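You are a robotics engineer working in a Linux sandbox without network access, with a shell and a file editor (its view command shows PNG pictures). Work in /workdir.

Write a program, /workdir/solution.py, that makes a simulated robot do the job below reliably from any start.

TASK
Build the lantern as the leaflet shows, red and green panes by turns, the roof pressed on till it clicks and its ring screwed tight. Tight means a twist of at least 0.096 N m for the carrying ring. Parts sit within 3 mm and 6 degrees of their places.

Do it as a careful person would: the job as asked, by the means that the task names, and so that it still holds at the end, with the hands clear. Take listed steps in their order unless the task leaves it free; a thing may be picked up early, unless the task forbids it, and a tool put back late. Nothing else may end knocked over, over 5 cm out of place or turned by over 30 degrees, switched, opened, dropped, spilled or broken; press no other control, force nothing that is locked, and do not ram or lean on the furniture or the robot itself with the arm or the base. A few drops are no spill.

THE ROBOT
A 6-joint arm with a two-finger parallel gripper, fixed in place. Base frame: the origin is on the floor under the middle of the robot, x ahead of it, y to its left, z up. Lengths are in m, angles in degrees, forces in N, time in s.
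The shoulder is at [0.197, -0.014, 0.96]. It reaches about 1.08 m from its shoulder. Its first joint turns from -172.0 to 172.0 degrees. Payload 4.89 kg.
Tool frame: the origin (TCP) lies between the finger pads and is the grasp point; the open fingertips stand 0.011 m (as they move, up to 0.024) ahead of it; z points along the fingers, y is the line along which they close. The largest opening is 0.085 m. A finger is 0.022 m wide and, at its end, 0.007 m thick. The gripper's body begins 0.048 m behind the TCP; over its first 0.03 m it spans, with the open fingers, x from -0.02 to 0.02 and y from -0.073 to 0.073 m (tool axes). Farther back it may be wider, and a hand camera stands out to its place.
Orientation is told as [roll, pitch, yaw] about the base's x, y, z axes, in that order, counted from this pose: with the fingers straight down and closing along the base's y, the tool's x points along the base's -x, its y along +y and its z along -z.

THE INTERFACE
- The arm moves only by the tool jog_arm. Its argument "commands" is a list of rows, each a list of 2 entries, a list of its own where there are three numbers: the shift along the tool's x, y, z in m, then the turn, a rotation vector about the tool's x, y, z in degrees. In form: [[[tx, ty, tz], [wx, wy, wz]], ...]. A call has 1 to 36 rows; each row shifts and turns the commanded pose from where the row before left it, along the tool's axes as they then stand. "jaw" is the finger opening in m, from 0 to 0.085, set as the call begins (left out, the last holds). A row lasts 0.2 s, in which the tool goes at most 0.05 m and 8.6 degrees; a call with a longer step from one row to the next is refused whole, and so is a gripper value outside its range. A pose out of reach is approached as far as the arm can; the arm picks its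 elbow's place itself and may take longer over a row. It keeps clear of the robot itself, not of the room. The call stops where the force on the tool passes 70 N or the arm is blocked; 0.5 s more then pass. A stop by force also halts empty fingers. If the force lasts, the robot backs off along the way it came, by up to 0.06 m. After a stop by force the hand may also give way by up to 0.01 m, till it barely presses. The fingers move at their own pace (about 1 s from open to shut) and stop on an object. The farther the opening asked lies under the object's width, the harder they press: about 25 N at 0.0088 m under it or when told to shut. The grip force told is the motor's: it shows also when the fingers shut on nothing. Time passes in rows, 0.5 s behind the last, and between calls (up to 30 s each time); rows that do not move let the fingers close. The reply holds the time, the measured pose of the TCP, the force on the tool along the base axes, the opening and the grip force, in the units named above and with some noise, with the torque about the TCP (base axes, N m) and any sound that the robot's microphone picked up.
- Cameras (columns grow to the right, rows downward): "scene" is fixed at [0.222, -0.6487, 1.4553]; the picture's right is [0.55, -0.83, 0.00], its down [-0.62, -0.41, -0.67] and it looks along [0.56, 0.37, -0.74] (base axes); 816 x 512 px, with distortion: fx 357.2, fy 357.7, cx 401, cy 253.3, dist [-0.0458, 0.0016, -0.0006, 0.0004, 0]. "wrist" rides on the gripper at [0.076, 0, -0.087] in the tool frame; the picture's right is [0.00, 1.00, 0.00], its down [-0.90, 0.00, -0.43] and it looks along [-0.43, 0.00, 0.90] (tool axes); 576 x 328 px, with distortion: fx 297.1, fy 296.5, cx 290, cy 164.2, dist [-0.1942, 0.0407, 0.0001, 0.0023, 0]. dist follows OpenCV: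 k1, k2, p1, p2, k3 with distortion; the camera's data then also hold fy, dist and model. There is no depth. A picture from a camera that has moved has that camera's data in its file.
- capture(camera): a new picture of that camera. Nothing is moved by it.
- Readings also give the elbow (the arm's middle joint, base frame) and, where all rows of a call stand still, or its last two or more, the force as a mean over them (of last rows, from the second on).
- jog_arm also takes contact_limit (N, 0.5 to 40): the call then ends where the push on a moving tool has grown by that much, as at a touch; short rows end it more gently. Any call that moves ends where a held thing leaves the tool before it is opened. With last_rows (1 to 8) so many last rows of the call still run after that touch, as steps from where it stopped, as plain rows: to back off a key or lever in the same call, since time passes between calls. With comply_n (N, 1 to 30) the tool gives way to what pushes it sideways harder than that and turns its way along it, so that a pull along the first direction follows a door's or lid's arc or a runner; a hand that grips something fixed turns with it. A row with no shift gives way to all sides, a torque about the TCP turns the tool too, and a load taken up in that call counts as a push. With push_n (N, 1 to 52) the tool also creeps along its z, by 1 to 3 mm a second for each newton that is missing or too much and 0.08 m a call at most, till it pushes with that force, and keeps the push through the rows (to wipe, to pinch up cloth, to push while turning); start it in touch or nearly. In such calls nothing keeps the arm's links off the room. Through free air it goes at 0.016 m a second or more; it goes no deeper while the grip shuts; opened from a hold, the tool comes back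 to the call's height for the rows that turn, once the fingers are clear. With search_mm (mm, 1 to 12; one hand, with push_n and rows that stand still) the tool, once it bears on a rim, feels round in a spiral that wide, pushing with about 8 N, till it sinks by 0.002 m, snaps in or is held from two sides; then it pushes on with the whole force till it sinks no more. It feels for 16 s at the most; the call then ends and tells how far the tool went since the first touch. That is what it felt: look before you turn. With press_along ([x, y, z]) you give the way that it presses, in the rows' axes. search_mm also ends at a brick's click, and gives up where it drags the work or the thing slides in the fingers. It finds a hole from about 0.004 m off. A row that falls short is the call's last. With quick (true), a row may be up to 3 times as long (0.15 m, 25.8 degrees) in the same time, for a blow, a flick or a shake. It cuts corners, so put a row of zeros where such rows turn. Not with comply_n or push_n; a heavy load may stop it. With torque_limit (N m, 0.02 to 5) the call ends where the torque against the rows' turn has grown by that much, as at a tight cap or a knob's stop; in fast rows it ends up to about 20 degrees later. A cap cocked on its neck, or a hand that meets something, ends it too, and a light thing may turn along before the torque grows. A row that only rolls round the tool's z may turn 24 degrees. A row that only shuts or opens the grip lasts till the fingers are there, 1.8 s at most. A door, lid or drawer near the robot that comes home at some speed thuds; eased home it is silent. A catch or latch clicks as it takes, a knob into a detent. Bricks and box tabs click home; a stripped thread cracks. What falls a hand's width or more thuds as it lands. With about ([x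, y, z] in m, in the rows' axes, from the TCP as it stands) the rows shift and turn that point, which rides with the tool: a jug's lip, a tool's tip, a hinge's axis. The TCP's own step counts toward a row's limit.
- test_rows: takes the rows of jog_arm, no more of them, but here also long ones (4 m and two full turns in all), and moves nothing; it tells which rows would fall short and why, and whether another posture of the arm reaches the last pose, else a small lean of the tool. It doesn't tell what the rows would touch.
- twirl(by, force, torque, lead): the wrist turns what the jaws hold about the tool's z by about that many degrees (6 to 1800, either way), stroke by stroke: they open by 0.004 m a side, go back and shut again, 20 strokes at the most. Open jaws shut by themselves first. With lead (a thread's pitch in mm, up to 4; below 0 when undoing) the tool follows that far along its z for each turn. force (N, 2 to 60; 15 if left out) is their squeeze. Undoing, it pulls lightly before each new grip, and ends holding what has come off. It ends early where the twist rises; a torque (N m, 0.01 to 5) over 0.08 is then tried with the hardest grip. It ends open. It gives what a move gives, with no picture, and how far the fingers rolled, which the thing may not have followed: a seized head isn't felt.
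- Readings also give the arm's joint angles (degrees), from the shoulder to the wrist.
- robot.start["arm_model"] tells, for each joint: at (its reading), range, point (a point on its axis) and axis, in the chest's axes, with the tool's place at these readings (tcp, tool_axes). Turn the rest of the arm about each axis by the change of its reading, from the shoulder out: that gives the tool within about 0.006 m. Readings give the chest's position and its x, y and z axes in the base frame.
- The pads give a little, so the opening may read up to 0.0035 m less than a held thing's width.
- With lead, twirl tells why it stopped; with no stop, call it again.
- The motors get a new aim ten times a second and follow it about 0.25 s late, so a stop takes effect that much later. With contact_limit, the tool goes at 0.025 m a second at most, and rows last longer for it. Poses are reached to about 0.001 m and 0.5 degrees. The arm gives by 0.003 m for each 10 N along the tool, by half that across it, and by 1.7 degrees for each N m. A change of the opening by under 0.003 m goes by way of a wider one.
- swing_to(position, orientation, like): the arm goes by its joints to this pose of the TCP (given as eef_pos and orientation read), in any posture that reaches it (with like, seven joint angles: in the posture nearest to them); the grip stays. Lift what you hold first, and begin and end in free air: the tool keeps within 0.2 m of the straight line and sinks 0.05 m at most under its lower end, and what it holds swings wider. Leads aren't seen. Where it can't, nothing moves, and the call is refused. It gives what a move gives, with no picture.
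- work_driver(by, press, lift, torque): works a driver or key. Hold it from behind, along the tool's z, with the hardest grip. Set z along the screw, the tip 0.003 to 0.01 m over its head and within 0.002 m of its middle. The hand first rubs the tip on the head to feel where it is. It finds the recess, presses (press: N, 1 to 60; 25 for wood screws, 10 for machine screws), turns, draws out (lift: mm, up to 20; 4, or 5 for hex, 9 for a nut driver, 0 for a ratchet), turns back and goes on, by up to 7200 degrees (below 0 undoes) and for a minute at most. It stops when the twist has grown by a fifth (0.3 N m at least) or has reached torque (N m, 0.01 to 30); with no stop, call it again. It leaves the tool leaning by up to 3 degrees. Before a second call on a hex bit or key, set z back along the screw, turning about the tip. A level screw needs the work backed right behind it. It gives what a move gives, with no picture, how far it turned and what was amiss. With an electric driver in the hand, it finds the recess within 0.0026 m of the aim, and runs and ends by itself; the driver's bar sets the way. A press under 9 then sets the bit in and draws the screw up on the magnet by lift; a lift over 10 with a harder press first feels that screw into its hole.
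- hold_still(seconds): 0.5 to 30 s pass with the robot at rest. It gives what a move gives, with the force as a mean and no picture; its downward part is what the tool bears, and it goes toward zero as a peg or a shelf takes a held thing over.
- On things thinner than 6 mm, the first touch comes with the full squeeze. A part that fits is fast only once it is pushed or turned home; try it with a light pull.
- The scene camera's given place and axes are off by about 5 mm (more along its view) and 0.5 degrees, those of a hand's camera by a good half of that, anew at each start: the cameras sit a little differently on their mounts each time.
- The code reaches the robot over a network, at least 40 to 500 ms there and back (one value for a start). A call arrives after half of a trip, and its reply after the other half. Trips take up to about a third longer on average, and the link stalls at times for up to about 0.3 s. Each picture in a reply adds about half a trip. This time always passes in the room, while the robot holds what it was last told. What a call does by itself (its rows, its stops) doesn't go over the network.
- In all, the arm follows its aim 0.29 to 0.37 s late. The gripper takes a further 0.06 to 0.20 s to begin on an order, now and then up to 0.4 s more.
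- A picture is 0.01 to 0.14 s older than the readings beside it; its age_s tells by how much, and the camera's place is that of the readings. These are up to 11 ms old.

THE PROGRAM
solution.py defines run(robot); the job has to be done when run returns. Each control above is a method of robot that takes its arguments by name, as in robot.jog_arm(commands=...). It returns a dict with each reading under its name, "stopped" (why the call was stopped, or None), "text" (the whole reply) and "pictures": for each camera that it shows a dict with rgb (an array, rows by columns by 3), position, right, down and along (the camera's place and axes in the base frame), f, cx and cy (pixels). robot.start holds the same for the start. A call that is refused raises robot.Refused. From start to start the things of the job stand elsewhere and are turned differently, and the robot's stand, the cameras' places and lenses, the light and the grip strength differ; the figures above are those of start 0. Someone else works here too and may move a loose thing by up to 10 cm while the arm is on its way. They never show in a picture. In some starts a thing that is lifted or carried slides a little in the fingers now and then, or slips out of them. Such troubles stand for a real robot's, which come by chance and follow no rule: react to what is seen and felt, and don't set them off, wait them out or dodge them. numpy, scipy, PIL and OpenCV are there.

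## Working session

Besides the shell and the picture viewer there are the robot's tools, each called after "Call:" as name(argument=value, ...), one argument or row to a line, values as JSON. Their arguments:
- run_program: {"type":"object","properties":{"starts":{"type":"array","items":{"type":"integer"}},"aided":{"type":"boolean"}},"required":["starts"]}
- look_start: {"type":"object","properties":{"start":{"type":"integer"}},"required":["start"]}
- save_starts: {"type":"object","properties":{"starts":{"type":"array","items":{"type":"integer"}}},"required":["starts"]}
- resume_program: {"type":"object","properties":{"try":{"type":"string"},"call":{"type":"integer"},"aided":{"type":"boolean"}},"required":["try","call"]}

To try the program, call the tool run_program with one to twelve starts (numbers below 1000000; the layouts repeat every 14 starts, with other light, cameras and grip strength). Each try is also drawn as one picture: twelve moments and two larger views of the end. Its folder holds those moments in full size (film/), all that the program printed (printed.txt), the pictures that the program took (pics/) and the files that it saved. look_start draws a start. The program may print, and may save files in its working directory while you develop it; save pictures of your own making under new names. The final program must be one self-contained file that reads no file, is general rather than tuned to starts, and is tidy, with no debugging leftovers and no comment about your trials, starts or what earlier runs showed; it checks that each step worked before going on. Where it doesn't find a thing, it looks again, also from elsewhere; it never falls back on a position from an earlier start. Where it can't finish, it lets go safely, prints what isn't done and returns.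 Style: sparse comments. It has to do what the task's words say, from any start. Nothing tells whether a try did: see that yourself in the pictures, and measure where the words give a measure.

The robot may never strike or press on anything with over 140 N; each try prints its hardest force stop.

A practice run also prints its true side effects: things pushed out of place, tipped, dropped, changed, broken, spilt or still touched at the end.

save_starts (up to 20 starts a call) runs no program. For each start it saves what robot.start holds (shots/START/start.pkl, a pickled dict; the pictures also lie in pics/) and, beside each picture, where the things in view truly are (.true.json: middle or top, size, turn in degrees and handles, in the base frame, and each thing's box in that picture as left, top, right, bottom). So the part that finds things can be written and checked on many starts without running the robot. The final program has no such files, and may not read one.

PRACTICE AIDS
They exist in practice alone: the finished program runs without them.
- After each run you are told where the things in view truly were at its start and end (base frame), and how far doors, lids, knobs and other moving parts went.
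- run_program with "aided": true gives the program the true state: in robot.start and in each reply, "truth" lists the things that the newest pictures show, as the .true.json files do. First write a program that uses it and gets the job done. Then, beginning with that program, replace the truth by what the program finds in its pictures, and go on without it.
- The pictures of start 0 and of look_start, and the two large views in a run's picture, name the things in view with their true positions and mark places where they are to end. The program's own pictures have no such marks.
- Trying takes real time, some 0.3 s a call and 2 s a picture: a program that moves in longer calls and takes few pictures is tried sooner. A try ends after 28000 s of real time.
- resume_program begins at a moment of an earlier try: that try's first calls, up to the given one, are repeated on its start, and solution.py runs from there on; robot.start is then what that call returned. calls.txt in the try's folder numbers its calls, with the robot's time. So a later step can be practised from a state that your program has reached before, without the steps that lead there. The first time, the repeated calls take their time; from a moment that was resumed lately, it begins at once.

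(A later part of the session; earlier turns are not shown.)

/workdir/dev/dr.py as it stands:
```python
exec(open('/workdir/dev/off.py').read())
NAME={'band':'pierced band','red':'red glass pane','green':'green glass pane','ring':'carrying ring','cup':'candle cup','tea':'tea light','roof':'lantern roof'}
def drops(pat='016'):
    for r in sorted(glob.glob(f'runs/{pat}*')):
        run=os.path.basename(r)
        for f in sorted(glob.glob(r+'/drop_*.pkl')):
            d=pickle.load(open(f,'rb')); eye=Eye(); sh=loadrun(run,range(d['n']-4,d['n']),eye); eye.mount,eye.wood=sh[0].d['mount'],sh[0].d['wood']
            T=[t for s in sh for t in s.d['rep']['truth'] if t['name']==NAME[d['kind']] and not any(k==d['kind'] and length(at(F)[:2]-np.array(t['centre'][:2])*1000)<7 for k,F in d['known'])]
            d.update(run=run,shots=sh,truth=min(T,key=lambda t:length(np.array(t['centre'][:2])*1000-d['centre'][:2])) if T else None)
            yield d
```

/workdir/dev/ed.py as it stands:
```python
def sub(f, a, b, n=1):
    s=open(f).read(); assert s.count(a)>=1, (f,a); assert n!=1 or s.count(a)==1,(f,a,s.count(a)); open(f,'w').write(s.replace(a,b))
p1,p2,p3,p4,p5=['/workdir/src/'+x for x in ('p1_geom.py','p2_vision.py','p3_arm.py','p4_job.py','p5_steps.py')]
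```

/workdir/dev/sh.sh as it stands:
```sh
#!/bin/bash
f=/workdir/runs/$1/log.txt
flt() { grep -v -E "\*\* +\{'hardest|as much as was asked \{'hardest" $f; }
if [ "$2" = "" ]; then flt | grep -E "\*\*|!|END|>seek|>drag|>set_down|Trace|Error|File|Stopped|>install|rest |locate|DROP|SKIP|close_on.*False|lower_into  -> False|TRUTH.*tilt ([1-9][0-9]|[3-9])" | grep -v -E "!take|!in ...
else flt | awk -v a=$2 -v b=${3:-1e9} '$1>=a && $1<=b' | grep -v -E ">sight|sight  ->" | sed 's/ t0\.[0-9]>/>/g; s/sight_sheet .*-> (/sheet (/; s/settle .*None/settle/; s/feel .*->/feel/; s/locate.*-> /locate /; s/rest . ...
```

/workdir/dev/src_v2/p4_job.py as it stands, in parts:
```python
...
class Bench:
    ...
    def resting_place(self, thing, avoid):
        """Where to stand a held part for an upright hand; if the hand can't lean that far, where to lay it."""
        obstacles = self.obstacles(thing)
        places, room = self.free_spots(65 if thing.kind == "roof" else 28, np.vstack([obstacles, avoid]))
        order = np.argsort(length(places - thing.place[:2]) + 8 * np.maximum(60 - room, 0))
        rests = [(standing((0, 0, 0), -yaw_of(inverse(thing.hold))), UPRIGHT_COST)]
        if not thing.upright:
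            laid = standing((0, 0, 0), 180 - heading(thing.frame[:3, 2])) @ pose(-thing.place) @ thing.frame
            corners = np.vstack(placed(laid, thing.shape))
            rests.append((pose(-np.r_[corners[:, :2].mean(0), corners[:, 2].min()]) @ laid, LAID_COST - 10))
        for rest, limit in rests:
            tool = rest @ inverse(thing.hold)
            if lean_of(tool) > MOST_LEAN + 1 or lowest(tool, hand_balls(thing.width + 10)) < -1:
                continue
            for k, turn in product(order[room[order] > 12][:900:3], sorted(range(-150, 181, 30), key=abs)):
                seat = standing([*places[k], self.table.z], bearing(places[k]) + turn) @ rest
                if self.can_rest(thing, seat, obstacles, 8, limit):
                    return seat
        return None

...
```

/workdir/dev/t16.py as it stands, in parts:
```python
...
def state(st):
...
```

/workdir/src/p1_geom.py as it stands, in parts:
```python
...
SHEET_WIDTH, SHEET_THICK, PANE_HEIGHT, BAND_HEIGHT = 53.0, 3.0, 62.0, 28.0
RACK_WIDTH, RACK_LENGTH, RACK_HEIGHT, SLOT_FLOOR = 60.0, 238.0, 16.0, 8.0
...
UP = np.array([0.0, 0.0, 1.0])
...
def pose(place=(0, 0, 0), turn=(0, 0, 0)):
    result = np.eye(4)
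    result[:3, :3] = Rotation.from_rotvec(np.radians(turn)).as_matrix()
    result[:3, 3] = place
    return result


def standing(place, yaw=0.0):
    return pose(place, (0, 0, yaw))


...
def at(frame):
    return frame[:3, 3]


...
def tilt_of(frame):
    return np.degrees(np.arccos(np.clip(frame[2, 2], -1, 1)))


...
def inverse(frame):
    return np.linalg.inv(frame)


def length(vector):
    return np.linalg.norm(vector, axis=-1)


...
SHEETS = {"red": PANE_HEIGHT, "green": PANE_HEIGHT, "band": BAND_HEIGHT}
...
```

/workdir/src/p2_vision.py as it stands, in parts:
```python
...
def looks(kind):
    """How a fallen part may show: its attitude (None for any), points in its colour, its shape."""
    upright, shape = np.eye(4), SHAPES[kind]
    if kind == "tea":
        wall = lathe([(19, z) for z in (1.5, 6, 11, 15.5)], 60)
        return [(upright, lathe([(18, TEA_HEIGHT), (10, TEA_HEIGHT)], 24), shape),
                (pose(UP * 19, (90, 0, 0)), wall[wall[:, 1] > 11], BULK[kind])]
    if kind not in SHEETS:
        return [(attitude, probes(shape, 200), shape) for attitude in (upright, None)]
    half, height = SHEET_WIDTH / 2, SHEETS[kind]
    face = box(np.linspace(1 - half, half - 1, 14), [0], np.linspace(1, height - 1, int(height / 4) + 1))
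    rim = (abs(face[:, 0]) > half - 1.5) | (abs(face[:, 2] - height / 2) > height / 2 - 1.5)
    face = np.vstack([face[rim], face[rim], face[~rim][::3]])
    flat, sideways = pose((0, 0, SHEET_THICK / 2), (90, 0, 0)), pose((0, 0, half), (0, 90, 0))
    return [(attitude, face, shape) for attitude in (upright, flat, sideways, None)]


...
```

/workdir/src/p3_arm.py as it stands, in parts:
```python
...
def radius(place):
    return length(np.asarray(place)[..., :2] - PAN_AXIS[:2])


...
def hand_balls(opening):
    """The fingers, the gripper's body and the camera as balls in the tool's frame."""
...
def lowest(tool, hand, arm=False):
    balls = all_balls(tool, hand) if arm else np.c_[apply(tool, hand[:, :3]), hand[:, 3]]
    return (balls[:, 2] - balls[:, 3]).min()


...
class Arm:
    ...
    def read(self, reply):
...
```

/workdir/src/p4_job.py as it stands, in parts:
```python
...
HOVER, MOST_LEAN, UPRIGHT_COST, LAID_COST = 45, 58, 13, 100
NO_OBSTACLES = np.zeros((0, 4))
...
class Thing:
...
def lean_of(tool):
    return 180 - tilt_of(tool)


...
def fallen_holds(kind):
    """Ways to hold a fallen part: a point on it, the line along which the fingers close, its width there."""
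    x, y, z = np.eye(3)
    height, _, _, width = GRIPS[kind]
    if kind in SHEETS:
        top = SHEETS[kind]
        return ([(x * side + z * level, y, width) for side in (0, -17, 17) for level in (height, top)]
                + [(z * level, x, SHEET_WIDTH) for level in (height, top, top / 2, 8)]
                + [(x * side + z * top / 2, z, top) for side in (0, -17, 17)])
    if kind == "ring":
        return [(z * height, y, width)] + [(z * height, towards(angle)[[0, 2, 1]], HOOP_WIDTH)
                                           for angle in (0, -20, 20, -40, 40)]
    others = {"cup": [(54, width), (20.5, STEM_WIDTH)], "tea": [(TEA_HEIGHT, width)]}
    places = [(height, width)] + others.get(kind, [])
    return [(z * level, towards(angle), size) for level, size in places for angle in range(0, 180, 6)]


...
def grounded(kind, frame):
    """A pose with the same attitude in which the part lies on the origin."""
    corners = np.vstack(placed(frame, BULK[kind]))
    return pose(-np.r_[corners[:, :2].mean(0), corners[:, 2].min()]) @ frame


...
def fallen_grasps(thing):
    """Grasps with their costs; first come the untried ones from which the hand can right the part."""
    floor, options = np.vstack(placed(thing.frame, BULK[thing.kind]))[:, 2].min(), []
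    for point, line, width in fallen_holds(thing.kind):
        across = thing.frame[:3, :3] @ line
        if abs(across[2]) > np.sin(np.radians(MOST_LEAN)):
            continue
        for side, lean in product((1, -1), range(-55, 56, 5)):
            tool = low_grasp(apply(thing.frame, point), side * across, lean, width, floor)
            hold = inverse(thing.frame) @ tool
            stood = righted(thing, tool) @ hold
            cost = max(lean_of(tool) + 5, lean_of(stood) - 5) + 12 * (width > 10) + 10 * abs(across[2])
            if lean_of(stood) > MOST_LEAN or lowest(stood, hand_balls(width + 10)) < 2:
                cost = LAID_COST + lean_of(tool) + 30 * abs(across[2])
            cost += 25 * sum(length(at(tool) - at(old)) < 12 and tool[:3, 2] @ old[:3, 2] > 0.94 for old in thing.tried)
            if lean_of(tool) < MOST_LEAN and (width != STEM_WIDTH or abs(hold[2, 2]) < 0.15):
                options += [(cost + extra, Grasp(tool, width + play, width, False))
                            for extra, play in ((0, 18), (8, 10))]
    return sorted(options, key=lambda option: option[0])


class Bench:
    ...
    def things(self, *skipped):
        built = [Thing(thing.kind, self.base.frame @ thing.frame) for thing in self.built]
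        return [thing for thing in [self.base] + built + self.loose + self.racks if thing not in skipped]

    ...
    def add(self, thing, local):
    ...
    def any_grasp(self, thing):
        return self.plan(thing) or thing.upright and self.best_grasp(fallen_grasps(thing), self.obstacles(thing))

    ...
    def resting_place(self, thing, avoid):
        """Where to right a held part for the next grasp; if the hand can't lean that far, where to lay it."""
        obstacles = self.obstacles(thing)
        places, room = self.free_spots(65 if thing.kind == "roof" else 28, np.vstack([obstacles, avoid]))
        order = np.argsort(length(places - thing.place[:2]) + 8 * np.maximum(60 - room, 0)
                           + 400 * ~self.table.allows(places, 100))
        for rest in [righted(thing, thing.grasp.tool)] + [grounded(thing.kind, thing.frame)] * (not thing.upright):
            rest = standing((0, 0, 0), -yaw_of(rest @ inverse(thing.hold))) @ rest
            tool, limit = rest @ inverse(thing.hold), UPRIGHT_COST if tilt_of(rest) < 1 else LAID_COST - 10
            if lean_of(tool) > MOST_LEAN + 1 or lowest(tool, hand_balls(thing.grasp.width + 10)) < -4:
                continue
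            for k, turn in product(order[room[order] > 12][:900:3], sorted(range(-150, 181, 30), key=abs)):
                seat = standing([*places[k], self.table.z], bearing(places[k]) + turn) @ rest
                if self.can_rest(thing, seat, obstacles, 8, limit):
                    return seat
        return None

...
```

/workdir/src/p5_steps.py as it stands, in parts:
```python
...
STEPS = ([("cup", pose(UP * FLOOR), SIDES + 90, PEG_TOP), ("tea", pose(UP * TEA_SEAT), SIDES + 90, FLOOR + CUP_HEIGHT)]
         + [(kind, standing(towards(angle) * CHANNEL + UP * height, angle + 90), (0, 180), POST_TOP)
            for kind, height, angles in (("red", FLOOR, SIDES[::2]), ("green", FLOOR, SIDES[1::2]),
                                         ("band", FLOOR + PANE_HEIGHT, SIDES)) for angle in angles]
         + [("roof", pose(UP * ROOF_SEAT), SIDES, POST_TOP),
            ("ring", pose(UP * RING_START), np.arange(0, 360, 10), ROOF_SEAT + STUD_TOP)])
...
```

```bash
cd /workdir && python3 dev/dsum.py 031
```

```text
0 311.4 red rise805 T:red758/90 T:gre779/6 L.73 set T:red741/90 L.83 set T:red741/90 unseen L.66 set DONE 
1 522.7 green rise792 L.52 set T:gre766/90 T:gre896/90 T:gre876/90 noin set T:gre806/91 T:gre774/90 T:gre898/90 T:gre877/90 noin set T:gre806/92 T:gre785/92 T:gre89 DONE 
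10 315.8 green near874 T:gre779/6 T:gre758/90 L.69 set T:gre741/90 L.67 set slip T:gre741/90 L.80 set T:gre741/90 L.75 set DONE 
10 1132.1 band rise833 T:pie743/98 L.56 set T:pie741/90 miss L.85 set slip L.81 DONE 
11 350.8 red near874 T:red741/90 L.82 set T:red741/90 L.78 set T:red741/90 miss L.81 set T:red741/90 L.87 set DONE 
11 953.8 band rise870 L.53 T:pie879/0 noin set T:pie798/27 noin DONE 
2 636.7 green near874 T:gre753/97 L.63 set FAIL there is no room to set the 
2 1057.5 band rise797 T:pie758/90 L.83 miss L.77 slip miss T:pie758/90 L.73 set DONE 
3 610.8 red rise828 T:red786/24 T:gre779/7 L.56 L.57 L.56 L.50 L.52 L.54 L.54 L.57 L.55 L.54 L.52 L.58 FAIL could not fit the red pane
3 1259.6 green rise821 T:red788/11 T:gre779/7 T:gre778/45 L.45 set T:gre741/90 miss L.80 set T:gre741/90 L.78 set DONE 
3 3490.1 FAIL without drop green could not fit the green pane
4 304.5 red rise864 T:red779/7 T:red783/90 L.26 L.28 L.06 L.45 L.43 L.29 L.23 L.04 L.43 L.26 L.36 L.43 L.28 L.24 L.05 L.37 L.27 L.24 L.04 L.41 L.28 L.24 L.03 L.44 FAIL could not fit the red pane
4 2441.4 FAIL without drop red could not fit the red pane
5 493.2 red rise827 T:red785/28 T:gre779/7 L.58 set T:red741/90 unseen L.84 set T:red741/90 L.74 set DONE 
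5 1256.2 green rise836 T:gre741/90 L.70 set L.56 miss T:gre741/90 L.58 set T:gre741/90 unseen L.68 set DONE 
6 582.0 green rise812 T:gre772/101 L.44 set T:gre741/90 unseen L.85 L.84 set T:gre741/90 L.87 set T:gre771/180 T:gre901/180 DONE 
6 931.5 green rise857 L.49 set T:gre766/90 T:gre897/90 T:gre876/90 noin set T:red789/180 T:gre807/92 T:gre789/180 T:gre784/92 T:gre774/90 T:gre897/90 T:gre877/90 no FAIL there is no room to set the 
6 1822.5 band rise825 T:pie758/90 L.60 set T:pie741/90 L.79 miss T:pie741/90 L.87 set T:pie741/90 L.86 set T:pie885/180 DONE 
6 2082.2 band rise858 T:pie758/90 L.70 set T:pie741/90 L.80 set T:pie741/90 L.86 set slip T:pie741/90 L.76 set DONE 
7 241.0 red rise787 T:red780/37 L.57 set T:red741/90 miss L.72 slip L.87 set slip T:red741/90 L.85 set T:red741/90 L.60 set DONE 
7 956.4 band rise786 T:pie758/90 L.75 set slip T:pie758/90 L.50 set slip L.83 DONE 
7 1343.3 band rise792 L.48 set T:pie741/90 miss L.89 set slip L.82 DONE 
7 1589.8 ring rise797 slip L.71 slip DONE 
9 1248.9 FAIL without drop red could not fit the red pane
9 2347.0 FAIL without drop green could not fit the green pane
[(('band', 'DONE'), 33), (('cup', 'DONE'), 12), (('green', 'DONE'), 18), (('green', 'FAIL'), 2), (('red', 'DONE'), 23), (('red', 'FAIL'), 2), (('ring', 'DONE'), 12), (('roof', 'DONE'), 8), (('tea', 'DONE'), 12)]
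```

```bash
cd /workdir && N=14 dev/sh.sh 031_start2 636 760 | cut -c1-170; echo; N=16 dev/sh.sh 031_start3 610 660; echo; N=50 dev/sh.sh 031_start9 | cut -c1-150 | head -32
```

```text
 636.7 #328 DROP green near <851.0 -199.7 874.2 y-243.3>
 638.5 #329 ** {'heard': 'thud'} <851.0 -199.6 940.9 y-63.3> w12.8
 638.5 #329 >recover green@<869.7 -148.2 747.2 y-225.3>,[ 751.36 -346.45 757.23]
 640.0 #330 let_go -> None F[ 0.06 0.22 -0.13]
 640.0 #330 >find green@<851.1 -199.6 874.1 y-243.3>
 644.6 #331 TRUTH green glass pane [ 891. -190. 753.] yaw -68.0 tilt 97
 644.6 #332 snap 66
 649.5 #334 snap 67
 654.8 #336 snap 68
 659.6 #338 snap 69
 659.6 #338 locate (0.63,<863.6 -203.5 756.2 y-134.9 t82.4>) 
 659.6 #338 rest green@<863.6 -203.5 757.6 y-134.9 t82.4> mid[ 891.42 -190.57 753.53]
 659.6 #338 >grip green@<863.6 -203.5 757.6 y-134.9 t82.4>
 674.9 #341 settle miss[0.24 0.23 0.37]

 610.8 #341 DROP red rise <933.7 -84.0 828.4 y-225.1>
 612.3 #342 >recover red@<933.5 -84.6 747.7 y-225.3>,[ 804.15 -330.96 757.66]
 613.6 #343 let_go -> None F[ 0.04 -0.03 -0.15]
 613.6 #343 >find red@<933.7 -84.0 828.5 y-225.1>
 618.2 #344 TRUTH red glass pane [ 910. -107. 786.] yaw -45.0 tilt 24
 618.2 #344 TRUTH green glass pane [ 903. -115. 779.] yaw -45.0 tilt 7
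 618.2 #345 snap 54
 622.6 #347 snap 55
 627.8 #349 snap 56
 632.3 #351 snap 57
 632.3 #351 locate (0.56,<901.0 -116.0 813.4 y-225.0 t23.8>) 
 632.3 #351 rest red@<918.6 -98.2 756.3 y-45.0 t23.8> mid[ 909.78 -107.07 784.69]
 632.3 #351 >grip red@<918.6 -98.2 756.3 y-45.0 t23.8>
 632.3 #351 !grip Lost there is no way to grip the red pane
 632.3 #351 >recover red@<918.6 -98.2 756.3 y-45.0 t23.8>,[ 804.15 -330.96 757.66]
 632.3 #351 >find red@<918.6 -98.2 756.3 y-45.0 t23.8>

>cup@43 
 61 #35 >set_down 
 89 #51 DROP cup rise <791.0 -361.6 812.0 y-26.6>
>tea@123 
 140 #86 DROP tea rise <910.5 -247.4 815.0 y13.8>
>red@168 
 186 #118 DROP red near <888.3 -64.3 875.2 y-213.0>
 188 #119 ** {'heard': 'thud'} <888.6 -64.5 940.1 y-33.0> w12.9
 193 #121 TRUTH red glass pane [884. -69. 788.] yaw -33.0 tilt 11
 193 #121 TRUTH green glass pane [875. -73. 779.] yaw -45.0 tilt 7
 208 #128 locate (0.57,<887.5 -64.2 757.4 y-213.0 t11.1>) 
 208 #128 rest red@<887.5 -64.2 756.7 y-213.0 t11.1> mid[884.41 -69.34 787.09]
 235 #135 >set_down 
 259 #150 DROP red rise <933.8 -15.0 848.3 y-225.1>
 261 #151 ** {'heard': 'thud'} <933.4 -15.2 915.2 y-45.0> w12.7
 267 #153 TRUTH red glass pane [948. 1. 778.] yaw -45.0 tilt 45
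 267 #153 TRUTH green glass pane [964. 16. 779.] yaw -45.0 tilt 7
 281 #160 locate (0.64,<964.1 15.3 800.1 y-224.4 t44.7>) 
 281 #160 rest red@<933.1 -15.5 757.4 y-44.4 t44.7> mid[948.6 -0.1 779.46]
 315 #169 close_on True 
 317 #170 >set_down 
>red@366 
 390 #203 >set_down 
 416 #219 DROP red rise <932.7 -14.9 873.8 y-224.8>
 418 #220 ** {'heard': 'thud'} <932.9 -15.2 939.5 y-44.8> w13.0
 424 #222 TRUTH red glass pane [934. -6. 758.] yaw -45.0 tilt 90
 438 #229 locate (0.86,<957.2 15.4 758.5 y-45.4 t90.0>) 
 438 #229 rest red@<913.0 -28.1 757.7 y-225.4 t90.0> mid[935.08 -6.31 757.69]
 471 #237 close_on True 
 472 #238 >set_down 
 495 #245 TRUTH red glass pane [ 791. -363. 741.] yaw 93.0 tilt 90
 510 #252 locate (0.74,<822.4 -362.1 741.6 y-86.6 t90.0>) 
```

```bash
cd /workdir && N=30 dev/sh.sh 031_start1 522 620; echo;  N=75 dev/sh.sh 031_start11 953 1130 | grep -v -E 'refine|settle|snap'; cat dev/sn.py | head -30
```

```text
 522.7 #283 DROP green rise <925.3 -20.9 792.7 y-225.3>
 524.7 #284 >recover green@<925.7 -21.5 747.9 y-225.0>,[ 890.17 -284.1 757.88]
 526.1 #285 let_go -> None F[0.12 0.23 0.22]
 526.1 #285 >find green@<925.3 -20.9 792.7 y-225.3>
 530.9 #287 snap 46
 535.8 #289 snap 47
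 541.1 #291 snap 48
 546.0 #293 snap 49
 546.0 #293 locate (0.52,<943.7 -39.2 783.0 y-225.0 t90.0>) 
 546.0 #293 rest green@<943.7 -39.2 782.4 y-225.0 t90.0> mid[921.76 -17.3 782.38]
 546.0 #293 >grip green@<943.7 -39.2 782.4 y-225.0 t90.0>
 559.2 #298 settle miss[0. 0.07 0.52]
 561.6 #299 feel False <901.1 4.1 792.0 y-225.0 t40.1> F[-0.5 -0.1 -0.3]
 561.6 #299 settle miss[-0.5 -0.23 -0.53]
 563.6 #300 grip -> 2.60 
 563.6 #300 close_on (<900.6 3.8 793.0 y-225.0 t40.0>,20.90,2.90,False) -> True 
 565.2 #301 >set_down 
 565.2 #301 resting_place green@<943.7 -39.2 782.4 y-225.0 t90.0>,[] -> <682.4 -255.7 739.9 y-22.3> 
 574.4 #303 settle miss[ 0.84 0.38 -0.28]
 579.1 #305 feel True <672.8 -252.2 801.3 y-22.3 t49.9> F[ 1.2 -0.4 1. ]
 580.7 #306 let_go -> None F[ 0.01 -0.43 0.03]
 582.5 #307 >grip green@<682.4 -255.7 739.9 y-22.3>
 586.3 #308 TRUTH green glass pane [ 685. -257. 766.] yaw 68.0 tilt 90
 586.3 #309 snap 50
 586.3 #309 sheet (<681.5 -256.9 739.9 y-22.3>,1.00) d[-0.4 -1.5 0. ]
 592.0 #313 settle miss[-0.41 0.41 0.04]
 594.4 #314 feel False <681.9 -257.0 805.3 y-22.6> F[ 0.9 -0.6 -0.1]
 594.4 #314 settle miss[-0.41 0.21 0.44]
 596.4 #315 grip -> 2.90 
 596.4 #315 close_on (<681.5 -256.9 805.7 y-22.3>,16,2.90,True) -> True 

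 953.8 #421 DROP band rise <446.3 -361.1 870.6 y-225.2>
 955.6 #422 ** {'heard': 'thud'} <445.9 -361.0 904.7 y-45.2> w12.9
 955.6 #422 >recover band@<445.7 -361.2 747.6 y-225.2>,[ 851.9 -180.03 819.63]
 957.2 #423 let_go -> None F[-0.32 -0.13 -0.03]
 957.2 #423 >find band@<446.4 -361.2 870.5 y-225.2>
 979.1 #431 locate (0.53,<444.9 -360.9 755.5 y-44.9>) 
 979.1 #431 rest band@<444.9 -360.9 755.6 y-44.9> mid[ 444.92 -360.94 769.63]
 979.1 #431 >grip band@<444.9 -360.9 755.6 y-44.9>
 989.7 #433 sheet (<441.3 -357.0 755.6 y-44.9>,0.89) d[-5.4 0.25 0. ]
 996.1 #436 feel False <441.5 -356.3 789.4 y-44.8> F[-0.1 -1.1 -0.1]
 997.9 #437 grip -> 2.70 
 997.9 #437 close_on (<441.3 -357.0 789.5 y-44.9>,16,2.90,True) -> True 
 999.7 #438 >deliver <53.6 0.0 80.0 y90.0>,(0,180),30.00
1005.3 #439 TRUTH pierced band [ 854. -184. 879.] yaw -58.0 tilt 0
1005.3 #440 sheet (<854.0 -183.8 865.6 y-57.9>,0.25) d[ 4.6 0. -7. ]
1005.3 #440 base_stayed -> True 
1005.3 #440 >lower_into <851.9 -180.0 819.6 y-58.0>,30.00
1019.4 #449 feel True <850.1 -177.9 890.9 y-58.0> F[-0.7 -0.2 1.1]
1019.4 #449 TRUTH pierced band [ 853. -182. 864.] yaw -58.0 tilt 1
1019.4 #450 sheet (<852.6 -182.2 850.5 y-58.0>,0.31) d[ 0.8 -0. -0.5]
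1037.5 #451 ** {'the tool went since the first touch': [-0.0008, -0.0019, -0.0052]} <849.0 -179.5 885.4 y-54.1 t1.0> w2.7
1041.1 #453 feel True <849.6 -179.0 874.2 y-53.8> F[ 2.1 2.7 -1.6]
1044.8 #455 grip -> 3.10 
1044.8 #455 lower_into -> False 
1044.8 #455 deliver -> False 
1044.8 #455 >set_down 
1050.4 #456 TRUTH pierced band [ 448. -362. 798.] yaw -45.0 tilt 27
1050.4 #457 sheet (<447.4 -361.4 765.8 y-45.5>,0.43) d[ 1. -0. -12.75]
1050.4 #457 >lower_into <445.7 -361.2 747.6 y-45.2>,8.00
1058.1 #461 feel True <441.6 -357.5 801.7 y-45.5> F[0.1 0.4 1.2]
1061.2 #463 feel False <441.6 -357.4 792.7 y-45.5> F[1.6 1.6 0.9]
1064.8 #465 grip -> 3.10 
1064.8 #465 lower_into -> False 
1064.8 #465 resting_place band@<441.3 -357.0 755.6 y-44.9>,[] -> <560.6 -421.4 739.6 y-40.1> 
1074.4 #468 feel False <557.0 -419.1 786.2 y-39.9> F[-0.3 0.2 -0.2]
1076.0 #469 let_go -> None F[ 0.03 -0.05 0.07]
1078.0 #470 >measure_base 
1083.0 #471 TRUTH pierced band [ 566. -426. 754.] yaw -40.0 tilt 0
1094.5 #476 >grip band@<560.6 -421.4 739.6 y-40.1>
1101.8 #478 sheet (<565.8 -426.7 739.6 y-40.1>,0.93) d[ 7.4 -0.75 0. ]
1109.5 #482 feel False <566.2 -425.8 774.4 y-40.2> F[-0.5 -0.2 0.4]
1114.3 #485 grip -> 2.80 
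1114.3 #485 close_on (<565.8 -426.7 773.5 y-40.1>,16,2.90,True) -> True 
1116.2 #486 >deliver <53.6 0.0 80.0 y90.0>,(0,180),30.00
1121.4 #487 TRUTH pierced band [ 850. -176. 884.] yaw -57.0 tilt 0
1121.4 #488 sheet (<850.9 -176.2 869.7 y-56.9>,0.25) d[-0. -0. 0.25]
1121.4 #488 base_stayed -> True 
1121.4 #488 >lower_into <851.2 -178.7 819.6 y-57.0>,30.00
# sn.py out cols scale RUN:id[,id..] ...   montage of snaps
import sys,pickle,cv2,numpy as np
out,cols,sc=sys.argv[1],int(sys.argv[2]),float(sys.argv[3]); ims=[]
for a in sys.argv[4:]:
    r,ids=a.split(':')
    for i in ids.split(','):
        d=pickle.load(open(f'/workdir/runs/{r}/snap_{int(i):03d}_x.pkl','rb')); im=cv2.resize(d['rgb'][:,:,::-1].copy(),None,fx=sc,fy=sc,interpolation=cv2.INTER_CUBIC if sc>1 else cv2.INTER_AREA)
        cv2.putText(im,f'{r[:3]}s{r[9:]}:{i}',(3,14),0,.45,(0,255,255),1); ims.append(im)
while len(ims)%cols: ims.append(ims[0]*0)
cv2.imwrite('/workdir/v/'+out,np.vstack([np.hstack(ims[i:i+cols]) for i in range(0,len(ims),cols)]))
```

```bash
cd /workdir; N=14 dev/sh.sh 031_start2 674 760 | cut -c1-170; cat dev/t16.py; python3 dev/sn.py a.png 3 0.75 031_start3:54,56 031_start9:20,22 031_start4:34,36; grep -n -A8 'DROP red' runs/031_start9/log.txt | grep snap | head -3;  grep -A12 'DROP red' runs/031_start4/log.txt | grep snap | head -3
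```

```text
 674.9 #341 settle miss[0.24 0.23 0.37]
 677.3 #342 feel False <899.3 -205.5 761.9 y-65.2 t7.6> F[-0.2 0.5 0.5]
 678.5 #343 settle miss[ 0.01 -0.19 -0.44]
 680.4 #344 grip -> 62.10 
 680.4 #344 close_on (<898.6 -204.9 762.1 y-65.1 t7.6>,80.00,62.00,False) -> True 
 682.0 #345 >set_down 
 682.0 #345 resting_place green@<863.6 -203.5 757.6 y-134.9 t82.4>,[] -> None 
 682.0 #345 !set_down Trouble there is no room to set the green pane down
 682.0 #345 !install Trouble there is no room to set the green pane down
 682.0 #345 FAIL green there is no room to set the green pane down
 682.0 #345 >give_up 
 682.0 #345 >set_down 
 682.0 #345 resting_place green@<863.6 -203.5 757.6 y-134.9 t82.4>,[] -> None 
 682.0 #345 !set_down Trouble there is no room to set the green pane down
# Monte Carlo: can the planner get a fallen part back?
exec(open('/workdir/dev/t7.py').read().rsplit("if __name"+"__",1)[0])
from multiprocessing import Pool
from collections import Counter
ATT={'cup':[('side',pose((0,0,15.5),(79.5,0,0))),('down',pose((0,0,50),(180,0,0)))],'ring':[('side',pose((0,0,10),(99.5,0,0))),('side2',pose((0,0,10),(0,82,0))),('up',np.eye(4))],
     'red':[('flat',pose((0,0,1.5),(90,0,0)))]*2+[('up',np.eye(4))],'band':[('flat',pose((0,0,1.5),(90,0,0))),('up',np.eye(4))],'tea':[('up',np.eye(4)),('side',pose((0,0,19),(90,0,0))),('down',pose((0,0,17),(180,0,0)))],'roof':[('up',np.eye(4))]}
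ATT['green']=ATT['red']
def state(st):
    j=mk(st); j.loose.append(Thing('ring',standing([*(min((t.place for t in j.loose if t.kind=='roof'),key=length)[:2]+(-137,-48)),740],20)))
    for a in range(10):
        lanes=j.lanes()
        if j.good_sites(j.base.place) and not len(lanes): break
        small=[t for t in j.loose if t.kind in('cup','tea','ring') and j.plan(t)]; p=j.choose_site(lanes,*small)
        first=[t for t in small if j.must_go_first(t,p)]
        if first: shift(j,min(first,key=lambda t:radius(t.place)),np.vstack([lanes,np.c_[p,np.tile((85,0),(16,1))]])); continue
        j.base.frame=standing([*p[-1],740],yaw_of(j.base.frame))
    return j
def trial(a):
    st,seed=a; r=np.random.default_rng(seed*100+st); j=state(st); out=[]
    for k,local,*_ in STEPS:
        t=min((t for t in j.loose if t.kind==k),key=lambda t:radius(t.place)); home,rack=t.frame,t.rack
        if r.random()<(1 if k in('cup','ring','tea') else .35):
            obs=j.obstacles(t)
            for n in range(60):
                name,A=ATT[k][r.integers(len(ATT[k]))]; u=r.random()**2
                F=standing(np.r_[(at(home)*(1-u)+j.base.place*u)[:2]+r.normal(size=2)*22,740],r.uniform(0,360))@A
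                F=pose(np.r_[-(np.vstack(placed(F,SHAPES[k])).mean(0)-at(F))[:2],0])@F
                F=raised(F,740-np.vstack(placed(F,BULK[k]))[:,2].min())
                for lift in (0,16):
                    G=raised(F,lift); P=apply(G,probes(BULK[k],300)); d=length(P[:,None,:2]-obs[:,:2])-obs[:,2]+1.5
                    free=not((d<0)&(P[:,2:]<obs[:,3])).any() and j.table.allows(P[:,:2],0).all()
                    if free and (lift==0 or (name=='flat' and any((abs(apply(inverse(q.frame),P.mean(0))[:2])<(26,115)).all() for q in j.racks))): break
                    free=False
                if free: break
            else: continue
            t.frame,t.rack=G,None; res='ok'
            for n in range(5):
                g=j.any_grasp(t)
                if not g: res='base' if j.plan(t,j.base) else 'other' if any(j.plan(t,o) for o in j.loose if o is not t and o.kind not in SHEETS) else 'NONE'; break
                if g.regular and lean_of(g.tool)<2: break
                t.hold=inverse(g.tool)@t.frame; t.grasp=g; s=j.resting_place(t,NO_OBSTACLES)
                if s is None: res='NOREST'; break
                t.frame=s
            else: res='LOOP'
            out.append((k if k!='green' else 'red',name+'+rack'*(lift>0),res,n))
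            if res not in('ok','base'): pickle.dump((st,k,G,[(o.kind,o.frame) for o in j.things(t)],res,name,n),open(f'/tmp/mc_{st}_{seed}_{len(out)}.pkl','wb'))
        t.frame,t.rack=home,rack; j.add(t,local)
    return out
if __name__=='__main__':
    os.system('rm -f /tmp/mc_*')
    with Pool(2) as p: R=[x for o in p.map(trial,[(st,s) for s in range(int(sys.argv[1])) for st in range(14)],1) for x in o]
    for key in sorted({x[:2] for x in R}): print(key,dict(Counter(x[2]+(str(x[3]) if x[2]=='ok' else '') for x in R if x[:2]==key)))
166- 193.7 #122    snap 23
167- 198.4 #124    snap 24
208- 267.4 #154    snap 30
 231.2 #121    snap 28
 236.2 #123    snap 29
 241.8 #125    snap 30
```

```bash
cd /workdir && grep -A9 'DROP red' runs/031_start4/log.txt | grep -E 'DROP|snap' | tail -8; python3 dev/sn.py a.png 3 0.85 031_start3:54,56 031_start9:23,24 031_start4:39,41; cat dev/t7.py
```

```text
 231.2 #121    snap 28
 236.2 #123    snap 29
 241.8 #125    snap 30
 246.8 #127    snap 31
 304.5 #153  DROP red rise <848.1 -28.9 864.6 y-225.4 t0.1>
 312.2 #157    snap 35
 317.3 #159    snap 36
 322.8 #161    snap 37
exec(open('/workdir/dev/off.py').read())
class FT:
    z=740.; grid=Grid((620,-370),620,3)
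    def allows(s,p,m=6): p=np.asarray(p); return (p[...,0]-p[...,1])/2**.5>s.edge+m
    def leaflet_fence(s): return np.zeros((0,4))
def mk(st):
    j=Bench(); j.table=FT(); tr=[]
    for n,c,y in truth(st):
        k={'lantern base':'base','lantern roof':'roof','candle cup':'cup','tea light':'tea','pierced band':'band','carrying ring':'ring'}.get(n,n.split()[0])
        if k not in SHAPES: continue
        t=Thing(k,standing([c[0],c[1],748 if k in SHEETS else 740],y))
        if k=='base': j.base=t
        else: j.loose.append(t)
    for ks in (('red','green'),('band',)):
        ss=[t for t in j.loose if t.kind in ks]; r=Thing('rack',standing(np.mean([t.place for t in ss],0)-8*UP,-45)); j.racks.append(r)
        for t in ss: t.rack=r
    j.table.edge=min((t.place[0]-t.place[1])/2**.5 for t in j.loose+[j.base])-60
    return j
def shift(j,t,avoid=NO_OBSTACLES):
    g=j.plan(t)
    if g is None: return f' {t.kind}:NONE'
    t.hold=inverse(g.tool)@t.frame; t.grasp=g
    if t.rack: j.slots.append(copy(t))
    sl=t.kind in SHEETS and j.empty_slot(t)
    if sl: t.frame=sl.frame; return f' {t.kind}:l{lean_of(g.tool):.0f},slot'
    s=j.resting_place(t,avoid)
    if s is None: return f' {t.kind}:NOREST'
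    o=f' {t.kind}:l{lean_of(g.tool):.0f},{length(at(s)-t.place):.0f}'; t.frame=s; t.rack=None; return o
def sim(j):
    out=''
    for a in range(10):
        lanes=j.lanes()
        if j.good_sites(j.base.place) and not len(lanes): break
        small=[t for t in j.loose if t.kind in('cup','tea','ring') and j.plan(t)]; p=j.choose_site(lanes,*small)
        first=[t for t in small if j.must_go_first(t,p)]
        if first: out+=shift(j,min(first,key=lambda t:radius(t.place)),np.vstack([lanes,np.c_[p,np.tile((85,0),(16,1))]])); continue
        g=j.base_grasp(np.r_[p[-1]-p[0],0]); out+=f' {"park" if len(lanes) else "drag"} {length(p[-1]-p[0]):.0f} l{lean_of(g.tool):.0f}'
        j.base.frame=standing([*p[-1],740],yaw_of(j.base.frame))
    else: out+=' LOOP'
    out+=' |'
    for k,*_ in STEPS:
        ts=[t for t in j.loose if t.kind==k]
        if not ts: continue
        t=min(ts,key=lambda t:radius(t.place)); g=j.plan(t)
        if g is None or lean_of(g.tool)>1: out+=shift(j,t)
        if t.rack: j.slots.append(copy(t))
        j.loose.remove(t)
    return out
if __name__=='__main__':
  for st in range(14):
    j=mk(st); t0=time.time()
    try: print(st,sim(j),round(time.time()-t0,1))
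    except Trouble as e: print(st,e)
```

View /workdir/v/a.png

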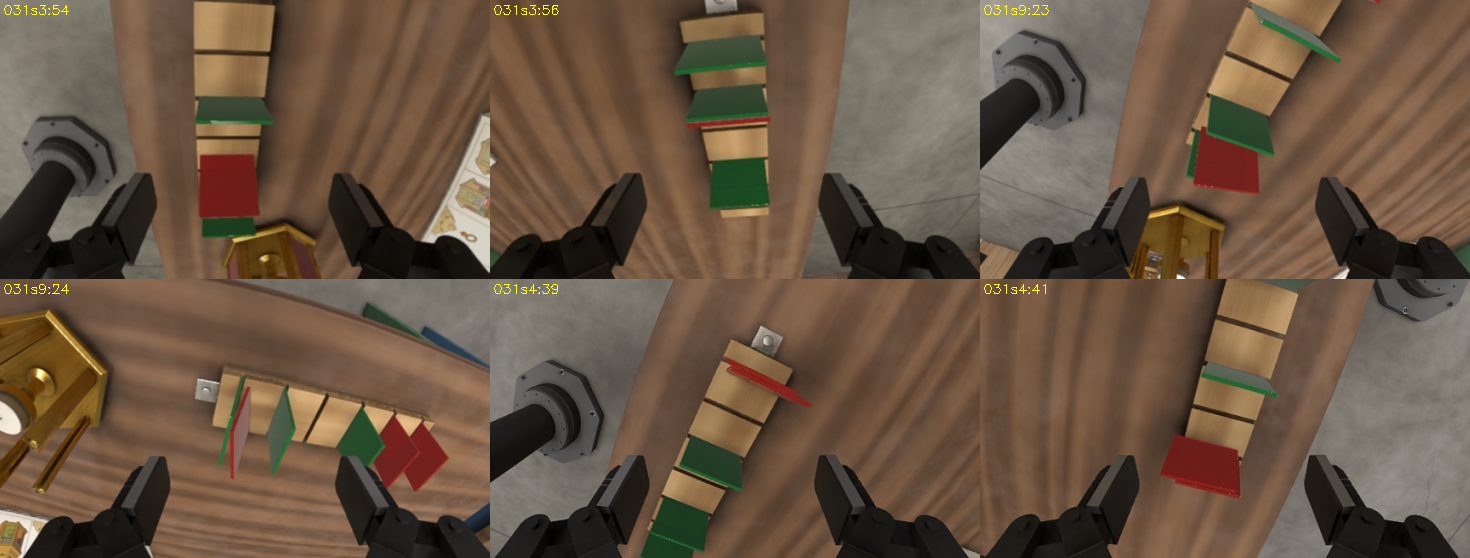

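```bash
cd /workdir && cat > dev/t24.py <<'E'
# Monte Carlo: panes leaning on a racked neighbour
exec(open('/workdir/dev/t16.py').read().rsplit("if __name"+"__",1)[0])
def trial(a):
    st,seed=a; r=np.random.default_rng(seed*100+st); j=state(st); out=[]
    for k,local,*_ in STEPS[:8]:
        t=min((t for t in j.loose if t.kind==k),key=lambda t:radius(t.place)); home,rack=t.frame,t.rack
        nb=[o for o in j.loose if o is not t and o.rack is rack and length(o.place-t.place)<45] if k in SHEETS else []
        if nb:
            o=nb[r.integers(len(nb))]; s=np.sign(at(inverse(t.frame)@o.frame)[1]); th=r.uniform(8,55); R=np.radians(th)
            yaw=r.normal()*7*(r.random()<.6)
            back=(53.5*np.tan(R)-6 if th<30 else 62*np.sin(R)-7.5*(62*np.cos(R)+8)/62+1.5)+1.5+26*abs(np.sin(np.radians(yaw)))
            G=o.frame@pose((r.normal()*4,-s*back,8+1.5*np.sin(R)),(0,0,yaw))@pose(turn=(-s*th,0,0))
            t.frame,t.rack=G,None; res='ok'; w=''
            j.slots.append(Thing(k,home,rack))
            for n in range(5):
                g=j.any_grasp(t)
                if not g: res='NONE'; break
                w+='%d,'%g.width
                if g.regular and lean_of(g.tool)<2: break
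                t.hold=inverse(g.tool)@t.frame; t.grasp=g; q=j.resting_place(t,NO_OBSTACLES)
                if q is None: res='NOREST'; break
                t.frame=q
            else: res='LOOP'
            out.append((int(th//10*10),res,w))
            if res!='ok': pickle.dump((st,k,G,[(o.kind,o.frame) for o in j.things(t)],res,th,yaw),open(f'/tmp/mc_{st}_{seed}_{len(out)}.pkl','wb')); print(st,res,'th%.0f yaw%.0f r%.0f'%(th,yaw,radius(at(G))),'foot out' if radius(at(G))>radius(o.place) else 'foot in',w) if len(sys.argv)>2 else 0
        t.frame,t.rack=home,rack; j.add(t,local)
    return out
if __name__=='__main__':
    os.system('rm -f /tmp/mc_*')
    with Pool(2) as p: R=[x for o in p.map(trial,[(st,s) for s in range(int(sys.argv[1])) for st in range(14)],1) for x in o]
    for key in sorted({x[0] for x in R}): print(key,dict(Counter(x[1]+':'+x[2] for x in R if x[0]==key)))
E
cat dev/off.py | head -20; nproc; time python3 dev/t24.py 2
```

```text
import glob,pickle,os,sys,json,time
os.chdir('/workdir')
for f in sorted(glob.glob('src/p*.py')): exec(compile(open(f).read(),f,'exec'))
np.set_printoptions(precision=2,suppress=True,linewidth=200)
def loadrun(run,ids=None,eye=None,tag=None):
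    fs=sorted(glob.glob(f'runs/{run}/snap_*.pkl'))
    if ids is not None: fs=[f for f in fs if int(os.path.basename(f)[5:8]) in ids]
    if tag: fs=[f for f in fs if tag in os.path.basename(f)]
    new=eye is None; eye=eye or Eye(); out=[]
    for f in fs:
        d=pickle.load(open(f,'rb')); T=np.eye(4); T[:3,:3]=d['R']; T[:3,3]=d['p']*1000
        s=Shot(d,T,d['rep']['gripper_width']*1000,eye); s.tag=os.path.basename(f)[5:-4]; s.d=d; out.append(s)
    if new: eye.wood=wood_colour(out[:8])
    return out
def truth(s):
    T=json.load(open(f'shots/{s%14}/pics/000_scene.true.json'))['things']
    return [(t['name'],np.array(t['centre'])*1000,t['yaw']) for t in T]
def tile(ims,out,cols=3):
    h=max(i.shape[0] for i in ims); w=max(i.shape[1] for i in ims)
    ims=[cv2.copyMakeBorder(i,0,h-i.shape[0],0,w-i.shape[1],0) for i in ims]
2
0 {'NONE:': 2}
10 {'NONE:': 21}
20 {'NONE:': 10, 'ok:53,2,': 6}
30 {'ok:53,2,': 15}
40 {'ok:53,2,': 10, 'ok:53,53,2,': 4}
50 {'ok:53,2,': 8, 'ok:53,53,2,': 8}
real	1m32.624s
user	2m59.016s
sys	0m0.523s
```

```bash
cd /workdir && python3 - <<'E'
exec(open('dev/ed.py').read())
sub(p4,'''        return ([(x * side + z * level, y, width) for side in (0, -17, 17) for level in (height, top)]
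                + [(z * level, x, SHEET_WIDTH) for level in (height, top, top / 2, 8)]
''','''        return ([(x * side + z * level, y, width) for side in (0, -17, 17) for level in (height, top, top + 5.5)]
                + [(y * off + z * level, x, SHEET_WIDTH) for off in (0, -7, 7) for level in (height, top, top / 2, 8)]
''')
sub(p4,'''        if abs(across[2]) > np.sin(np.radians(MOST_LEAN)):
            continue
''','''        if abs(across[2]) > np.sin(np.radians(MOST_LEAN)):
            continue
        # A scant hold, aimed beside the sheet, is for one that leans on another.
        scant = thing.kind in SHEETS and (point[1] != 0 or point[2] > SHEETS[thing.kind])
''')
sub(p4,'''            cost += 25 * sum(length''','''            cost += 30 * scant
            cost += 25 * sum(length''')
E
time python3 dev/t24.py 2 v
```

```text
2 NONE th19 yaw13 r811 foot in 
0 {'ok:2,2,': 2}
10 {'ok:2,2,': 19, 'ok:53,2,': 1, 'NONE:': 1}
20 {'ok:53,53,2,': 7, 'ok:53,2,': 8, 'ok:53,2,2,': 1}
30 {'ok:53,2,': 15}
40 {'ok:53,2,': 14}
50 {'ok:53,2,': 16}
real	1m46.662s
user	3m26.715s
sys	0m0.507s
```

```bash
cd /workdir && cat > dev/t25.py <<'E'
exec(open('/workdir/dev/t16.py').read().rsplit("if __name"+"__",1)[0])
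j=state(2); j.base.frame=standing((802,-328,740),21)
j.loose=[t for t in j.loose if t.kind not in('cup','tea','red')]
t=min((t for t in j.loose if t.kind=='green'),key=lambda t:length(t.place-(870,-149,748)))
z=np.array([891.42-863.6,-190.57+203.5,753.53-757.6]); z/=length(z); x=np.cross(UP,z); x/=length(x); F=np.eye(4); F[:3,:3]=np.c_[x,np.cross(z,x),z]; F[:3,3]=(863.6,-203.5,757.6)
t.frame,t.rack=F,None
g=j.any_grasp(t); print(g.width,at(g.tool),lean_of(g.tool))
t.hold=inverse(g.tool)@t.frame; t.grasp=g; print(j.resting_place(t,NO_OBSTACLES))
rest=grounded(t.kind,t.frame); tool=rest@inverse(t.hold); print(lowest(tool,hand_balls(g.width+10)))
print([(round(c),gg.width,round(lean_of(gg.tool))) for c,gg in fallen_grasps(Thing('green',rest))[:8]])
E
python3 dev/t25.py; grep -n "#34[34]" runs/031_start2/joints.txt
```

```text
62.0 [ 899.88 -204.69  771.68] 9.0535231007388
[[  -0.91   -0.05   -0.4   730.03]
 [  -0.41    0.12    0.91 -504.56]
 [   0.      0.99   -0.13  749.64]
 [   0.      0.      0.      1.  ]]
1.1220886198423123
[(62, 53.0, 45), (62, 53.0, 45), (62, 53.0, 45), (62, 53.0, 45), (62, 53.0, 45), (65, 53.0, 40), (65, 53.0, 40), (65, 53.0, 40)]
274:678.5 #343 <898.6 -204.7 761.0 y-65.2 t7.6> [-21.1, 69.8, 0.0, 34.4, 98.9, 95.4, 44.3] w80.5 F[-0.4, 0.9, 0.2] T[0.01, 0.03, -0.02] 
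275:680.4 #344 <899.1 -204.7 763.1 y-65.2 t7.4> [-21.1, 69.5, 0.0, 34.8, 99.4, 95.6, 44.3] w62.1 F[-0.39, 0.37, 2.86] T[0.15, -0.04, 0.01] 
```

```bash
cd /workdir && python3 - <<'E'
exec(open('dev/ed.py').read())
sub(p4,'''            tool, limit = rest @ inverse(thing.hold), UPRIGHT_COST if tilt_of(rest) < 1 else LAID_COST - 10
''','''            tool = rest @ inverse(thing.hold)
            limit = UPRIGHT_COST if tilt_of(rest) < 1 else fallen_grasps(Thing(thing.kind, rest))[0][0] + 30
''')
sub(p2,'''    return [(attitude, face, shape) for attitude in (upright, flat, sideways, None)]
''','''    sunk = RACK_HEIGHT - SLOT_FLOOR
    racked = (upright, face[face[:, 2] > sunk], [np.maximum(shape[0], (-half, -half, sunk))])
    return [racked] + [(attitude, face, shape) for attitude in (upright, flat, sideways, None)]
''')
E
cat dev/t12.py; cat dev/t18.py | head -20
```

```text
# t12.py [kinds/run patterns]: replays locate on saved loc_*.pkl
exec(open('/workdir/dev/dr.py').read())
from multiprocessing import Pool
def cases():
    for f in sorted(glob.glob('runs/*/loc_*.pkl')):
        d=pickle.load(open(f,'rb')); d['run']=f.split('/')[1]; yield d
    for d in drops():
        tr=[np.array(x['centre'])*1000 for x in json.load(open(f"shots/{int(d['run'][9:])%14}/pics/000_scene.true.json"))['things']]
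        kn=[]
        for a,F in d['known']:
            F=F.copy()
            if a in SHEETS: F[:2,3]=min(tr,key=lambda c:length(c[:2]-F[:2,3]))[:2]+.7
            kn.append((a,F))
        yield dict(run=d['run'],n=d['n'],count=4,kind=d['kind'],z=d['z'],centre=d['centre'],known=kn,old=1)
def prep(d):
    eye=Eye(); sh=loadrun(d['run'],range(d['n']-d['count'],d['n']),eye); eye.mount,eye.wood=sh[0].d['mount'],sh[0].d['wood']
    ov=loadrun(d['run'],range(8),eye) if len(glob.glob(f"runs/{d['run']}/snap_00[0-7]*"))==8 else sh
    tb=Table.__new__(Table); tb.grid=Grid(np.mean([at(s.tool) for s in ov],0),620,3); tb.z=d['z']; tb.chart(ov)
    return sh,tb
def one(d):
    cv2.setNumThreads(1); k=d['kind']; sh,tb=prep(d); t0=time.time()
    H={'cup':50.2,'ring':48.5,'tea':17,'roof':73.5,**SHEETS}[k]
    T=[t for s in sh for t in (s.d['rep'].get('truth') or []) if t['name']==NAME[k] and not any(a==k and length(apply(F,(0,0,H/2))-np.array(t['centre'])*1000)<7 for a,F in d['known'])]
    sc,F=locate(k,sh,tb,Grid(d['centre'],140,2.5) if d['count']==4 else tb.grid,d['known'])
    o='%s:%d/%d %s => %.2f'%(d['run'].replace('_start','s'),d['n'],d['count'],k,sc)
    if F is None: return o,[]
    c=apply(F,(0,0,H/2)); tilt=np.degrees(np.arccos(min(abs(F[2,2]),1))) if k in SHEETS else tilt_of(F)
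    t=min(T,key=lambda t:length(np.array(t['centre'])*1000-c)) if T else None
    o+=' tilt %.0f '%tilt+(f"{t['tilt']} {(c-np.array(t['centre'])*1000).round(1)}" if t else f'unseen {c.round()}')+' %.0fs'%(time.time()-t0)
    ims=[]
    for s in sh[1:4:2]:
        im=bgr(s); cs=cv2.findContours(s.silhouette(placed(F,BULK[k] if k=='tea' else SHAPES[k])).astype(np.uint8),cv2.RETR_LIST,cv2.CHAIN_APPROX_NONE)[0]; cv2.drawContours(im,cs,-1,(255,0,255),1)
        im=cv2.getRectSubPix(im,(110,110),tuple(map(float,np.clip(s.pixel(c),0,(575,327))))); cv2.putText(im,o.split()[0],(2,10),0,.33,(0,255,255),1); ims.append(im)
    return o,ims
if __name__=='__main__':
    kinds=[a for a in sys.argv[1:] if a in NAME]; pats=[a for a in sys.argv[1:] if a not in NAME]
    C=[d for d in cases() if (not kinds or d['kind'] in kinds) and (not pats or any(p in '%s:%d/'%(d['run'],d['n']) for p in pats))]
    with Pool(os.cpu_count()) as p: R=p.map(one,C,1)
    for o,_ in R: print(o)
    tile([i for _,ims in R for i in ims],'v/a.png',14)
# t18.py RUN:n ... shows the masked views of a search, with the result (cyan) and the truth (yellow dot)
exec(open('/workdir/dev/t12.py').read().rsplit("if __name"+"__",1)[0])
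ims=[]
for a in sys.argv[1:]:
    run,n=a.split(':'); d=pickle.load(open(f'runs/{run}/loc_{int(n):03d}.pkl','rb')); d['run']=run; sh,tb=prep(d); k=d['kind']; col=FALLEN_COLOURS[k]
    ms=masked(sh,col,tb,d['known']); sc,F=locate(k,sh,tb,Grid(d['centre'],140,2.5),d['known']); print(a,sc,F is not None and at(F),d['centre'])
    H={'cup':50.2,'ring':48.5,'tea':17,'roof':73.5,**SHEETS}[k]
    T=[np.array(t['centre'])*1000 for s in sh for t in (s.d['rep'].get('truth') or []) if t['name']==NAME[k] and not any(a==k and length(apply(G,(0,0,H/2))-np.array(t['centre'])*1000)<7 for a,G in d['known'])]
    c=min(T,key=lambda c:length(c[:2]-d['centre'])) if T else np.r_[d['centre'],750]
    for s in ms:
        im=(bgr(s)*(0.4+.6*s.seen[...,None])).astype(np.uint8); m=(s[col]*s.seen>.5).astype(np.uint8)
        cv2.drawContours(im,cv2.findContours(m,cv2.RETR_LIST,cv2.CHAIN_APPROX_NONE)[0],-1,(255,0,255),1)
        if F is not None: im=draw(s,[(BULK[k] if k=='tea' else k,F)],1,im)
        cv2.circle(im,tuple(np.round(s.pixel(c)).astype(int)),2,(0,255,255),-1)
        ims.append(cv2.getRectSubPix(im,(300,200),tuple(map(float,np.clip(s.pixel(c),(150,100),(425,227))))))
tile(ims,'v/a.png',4)
```

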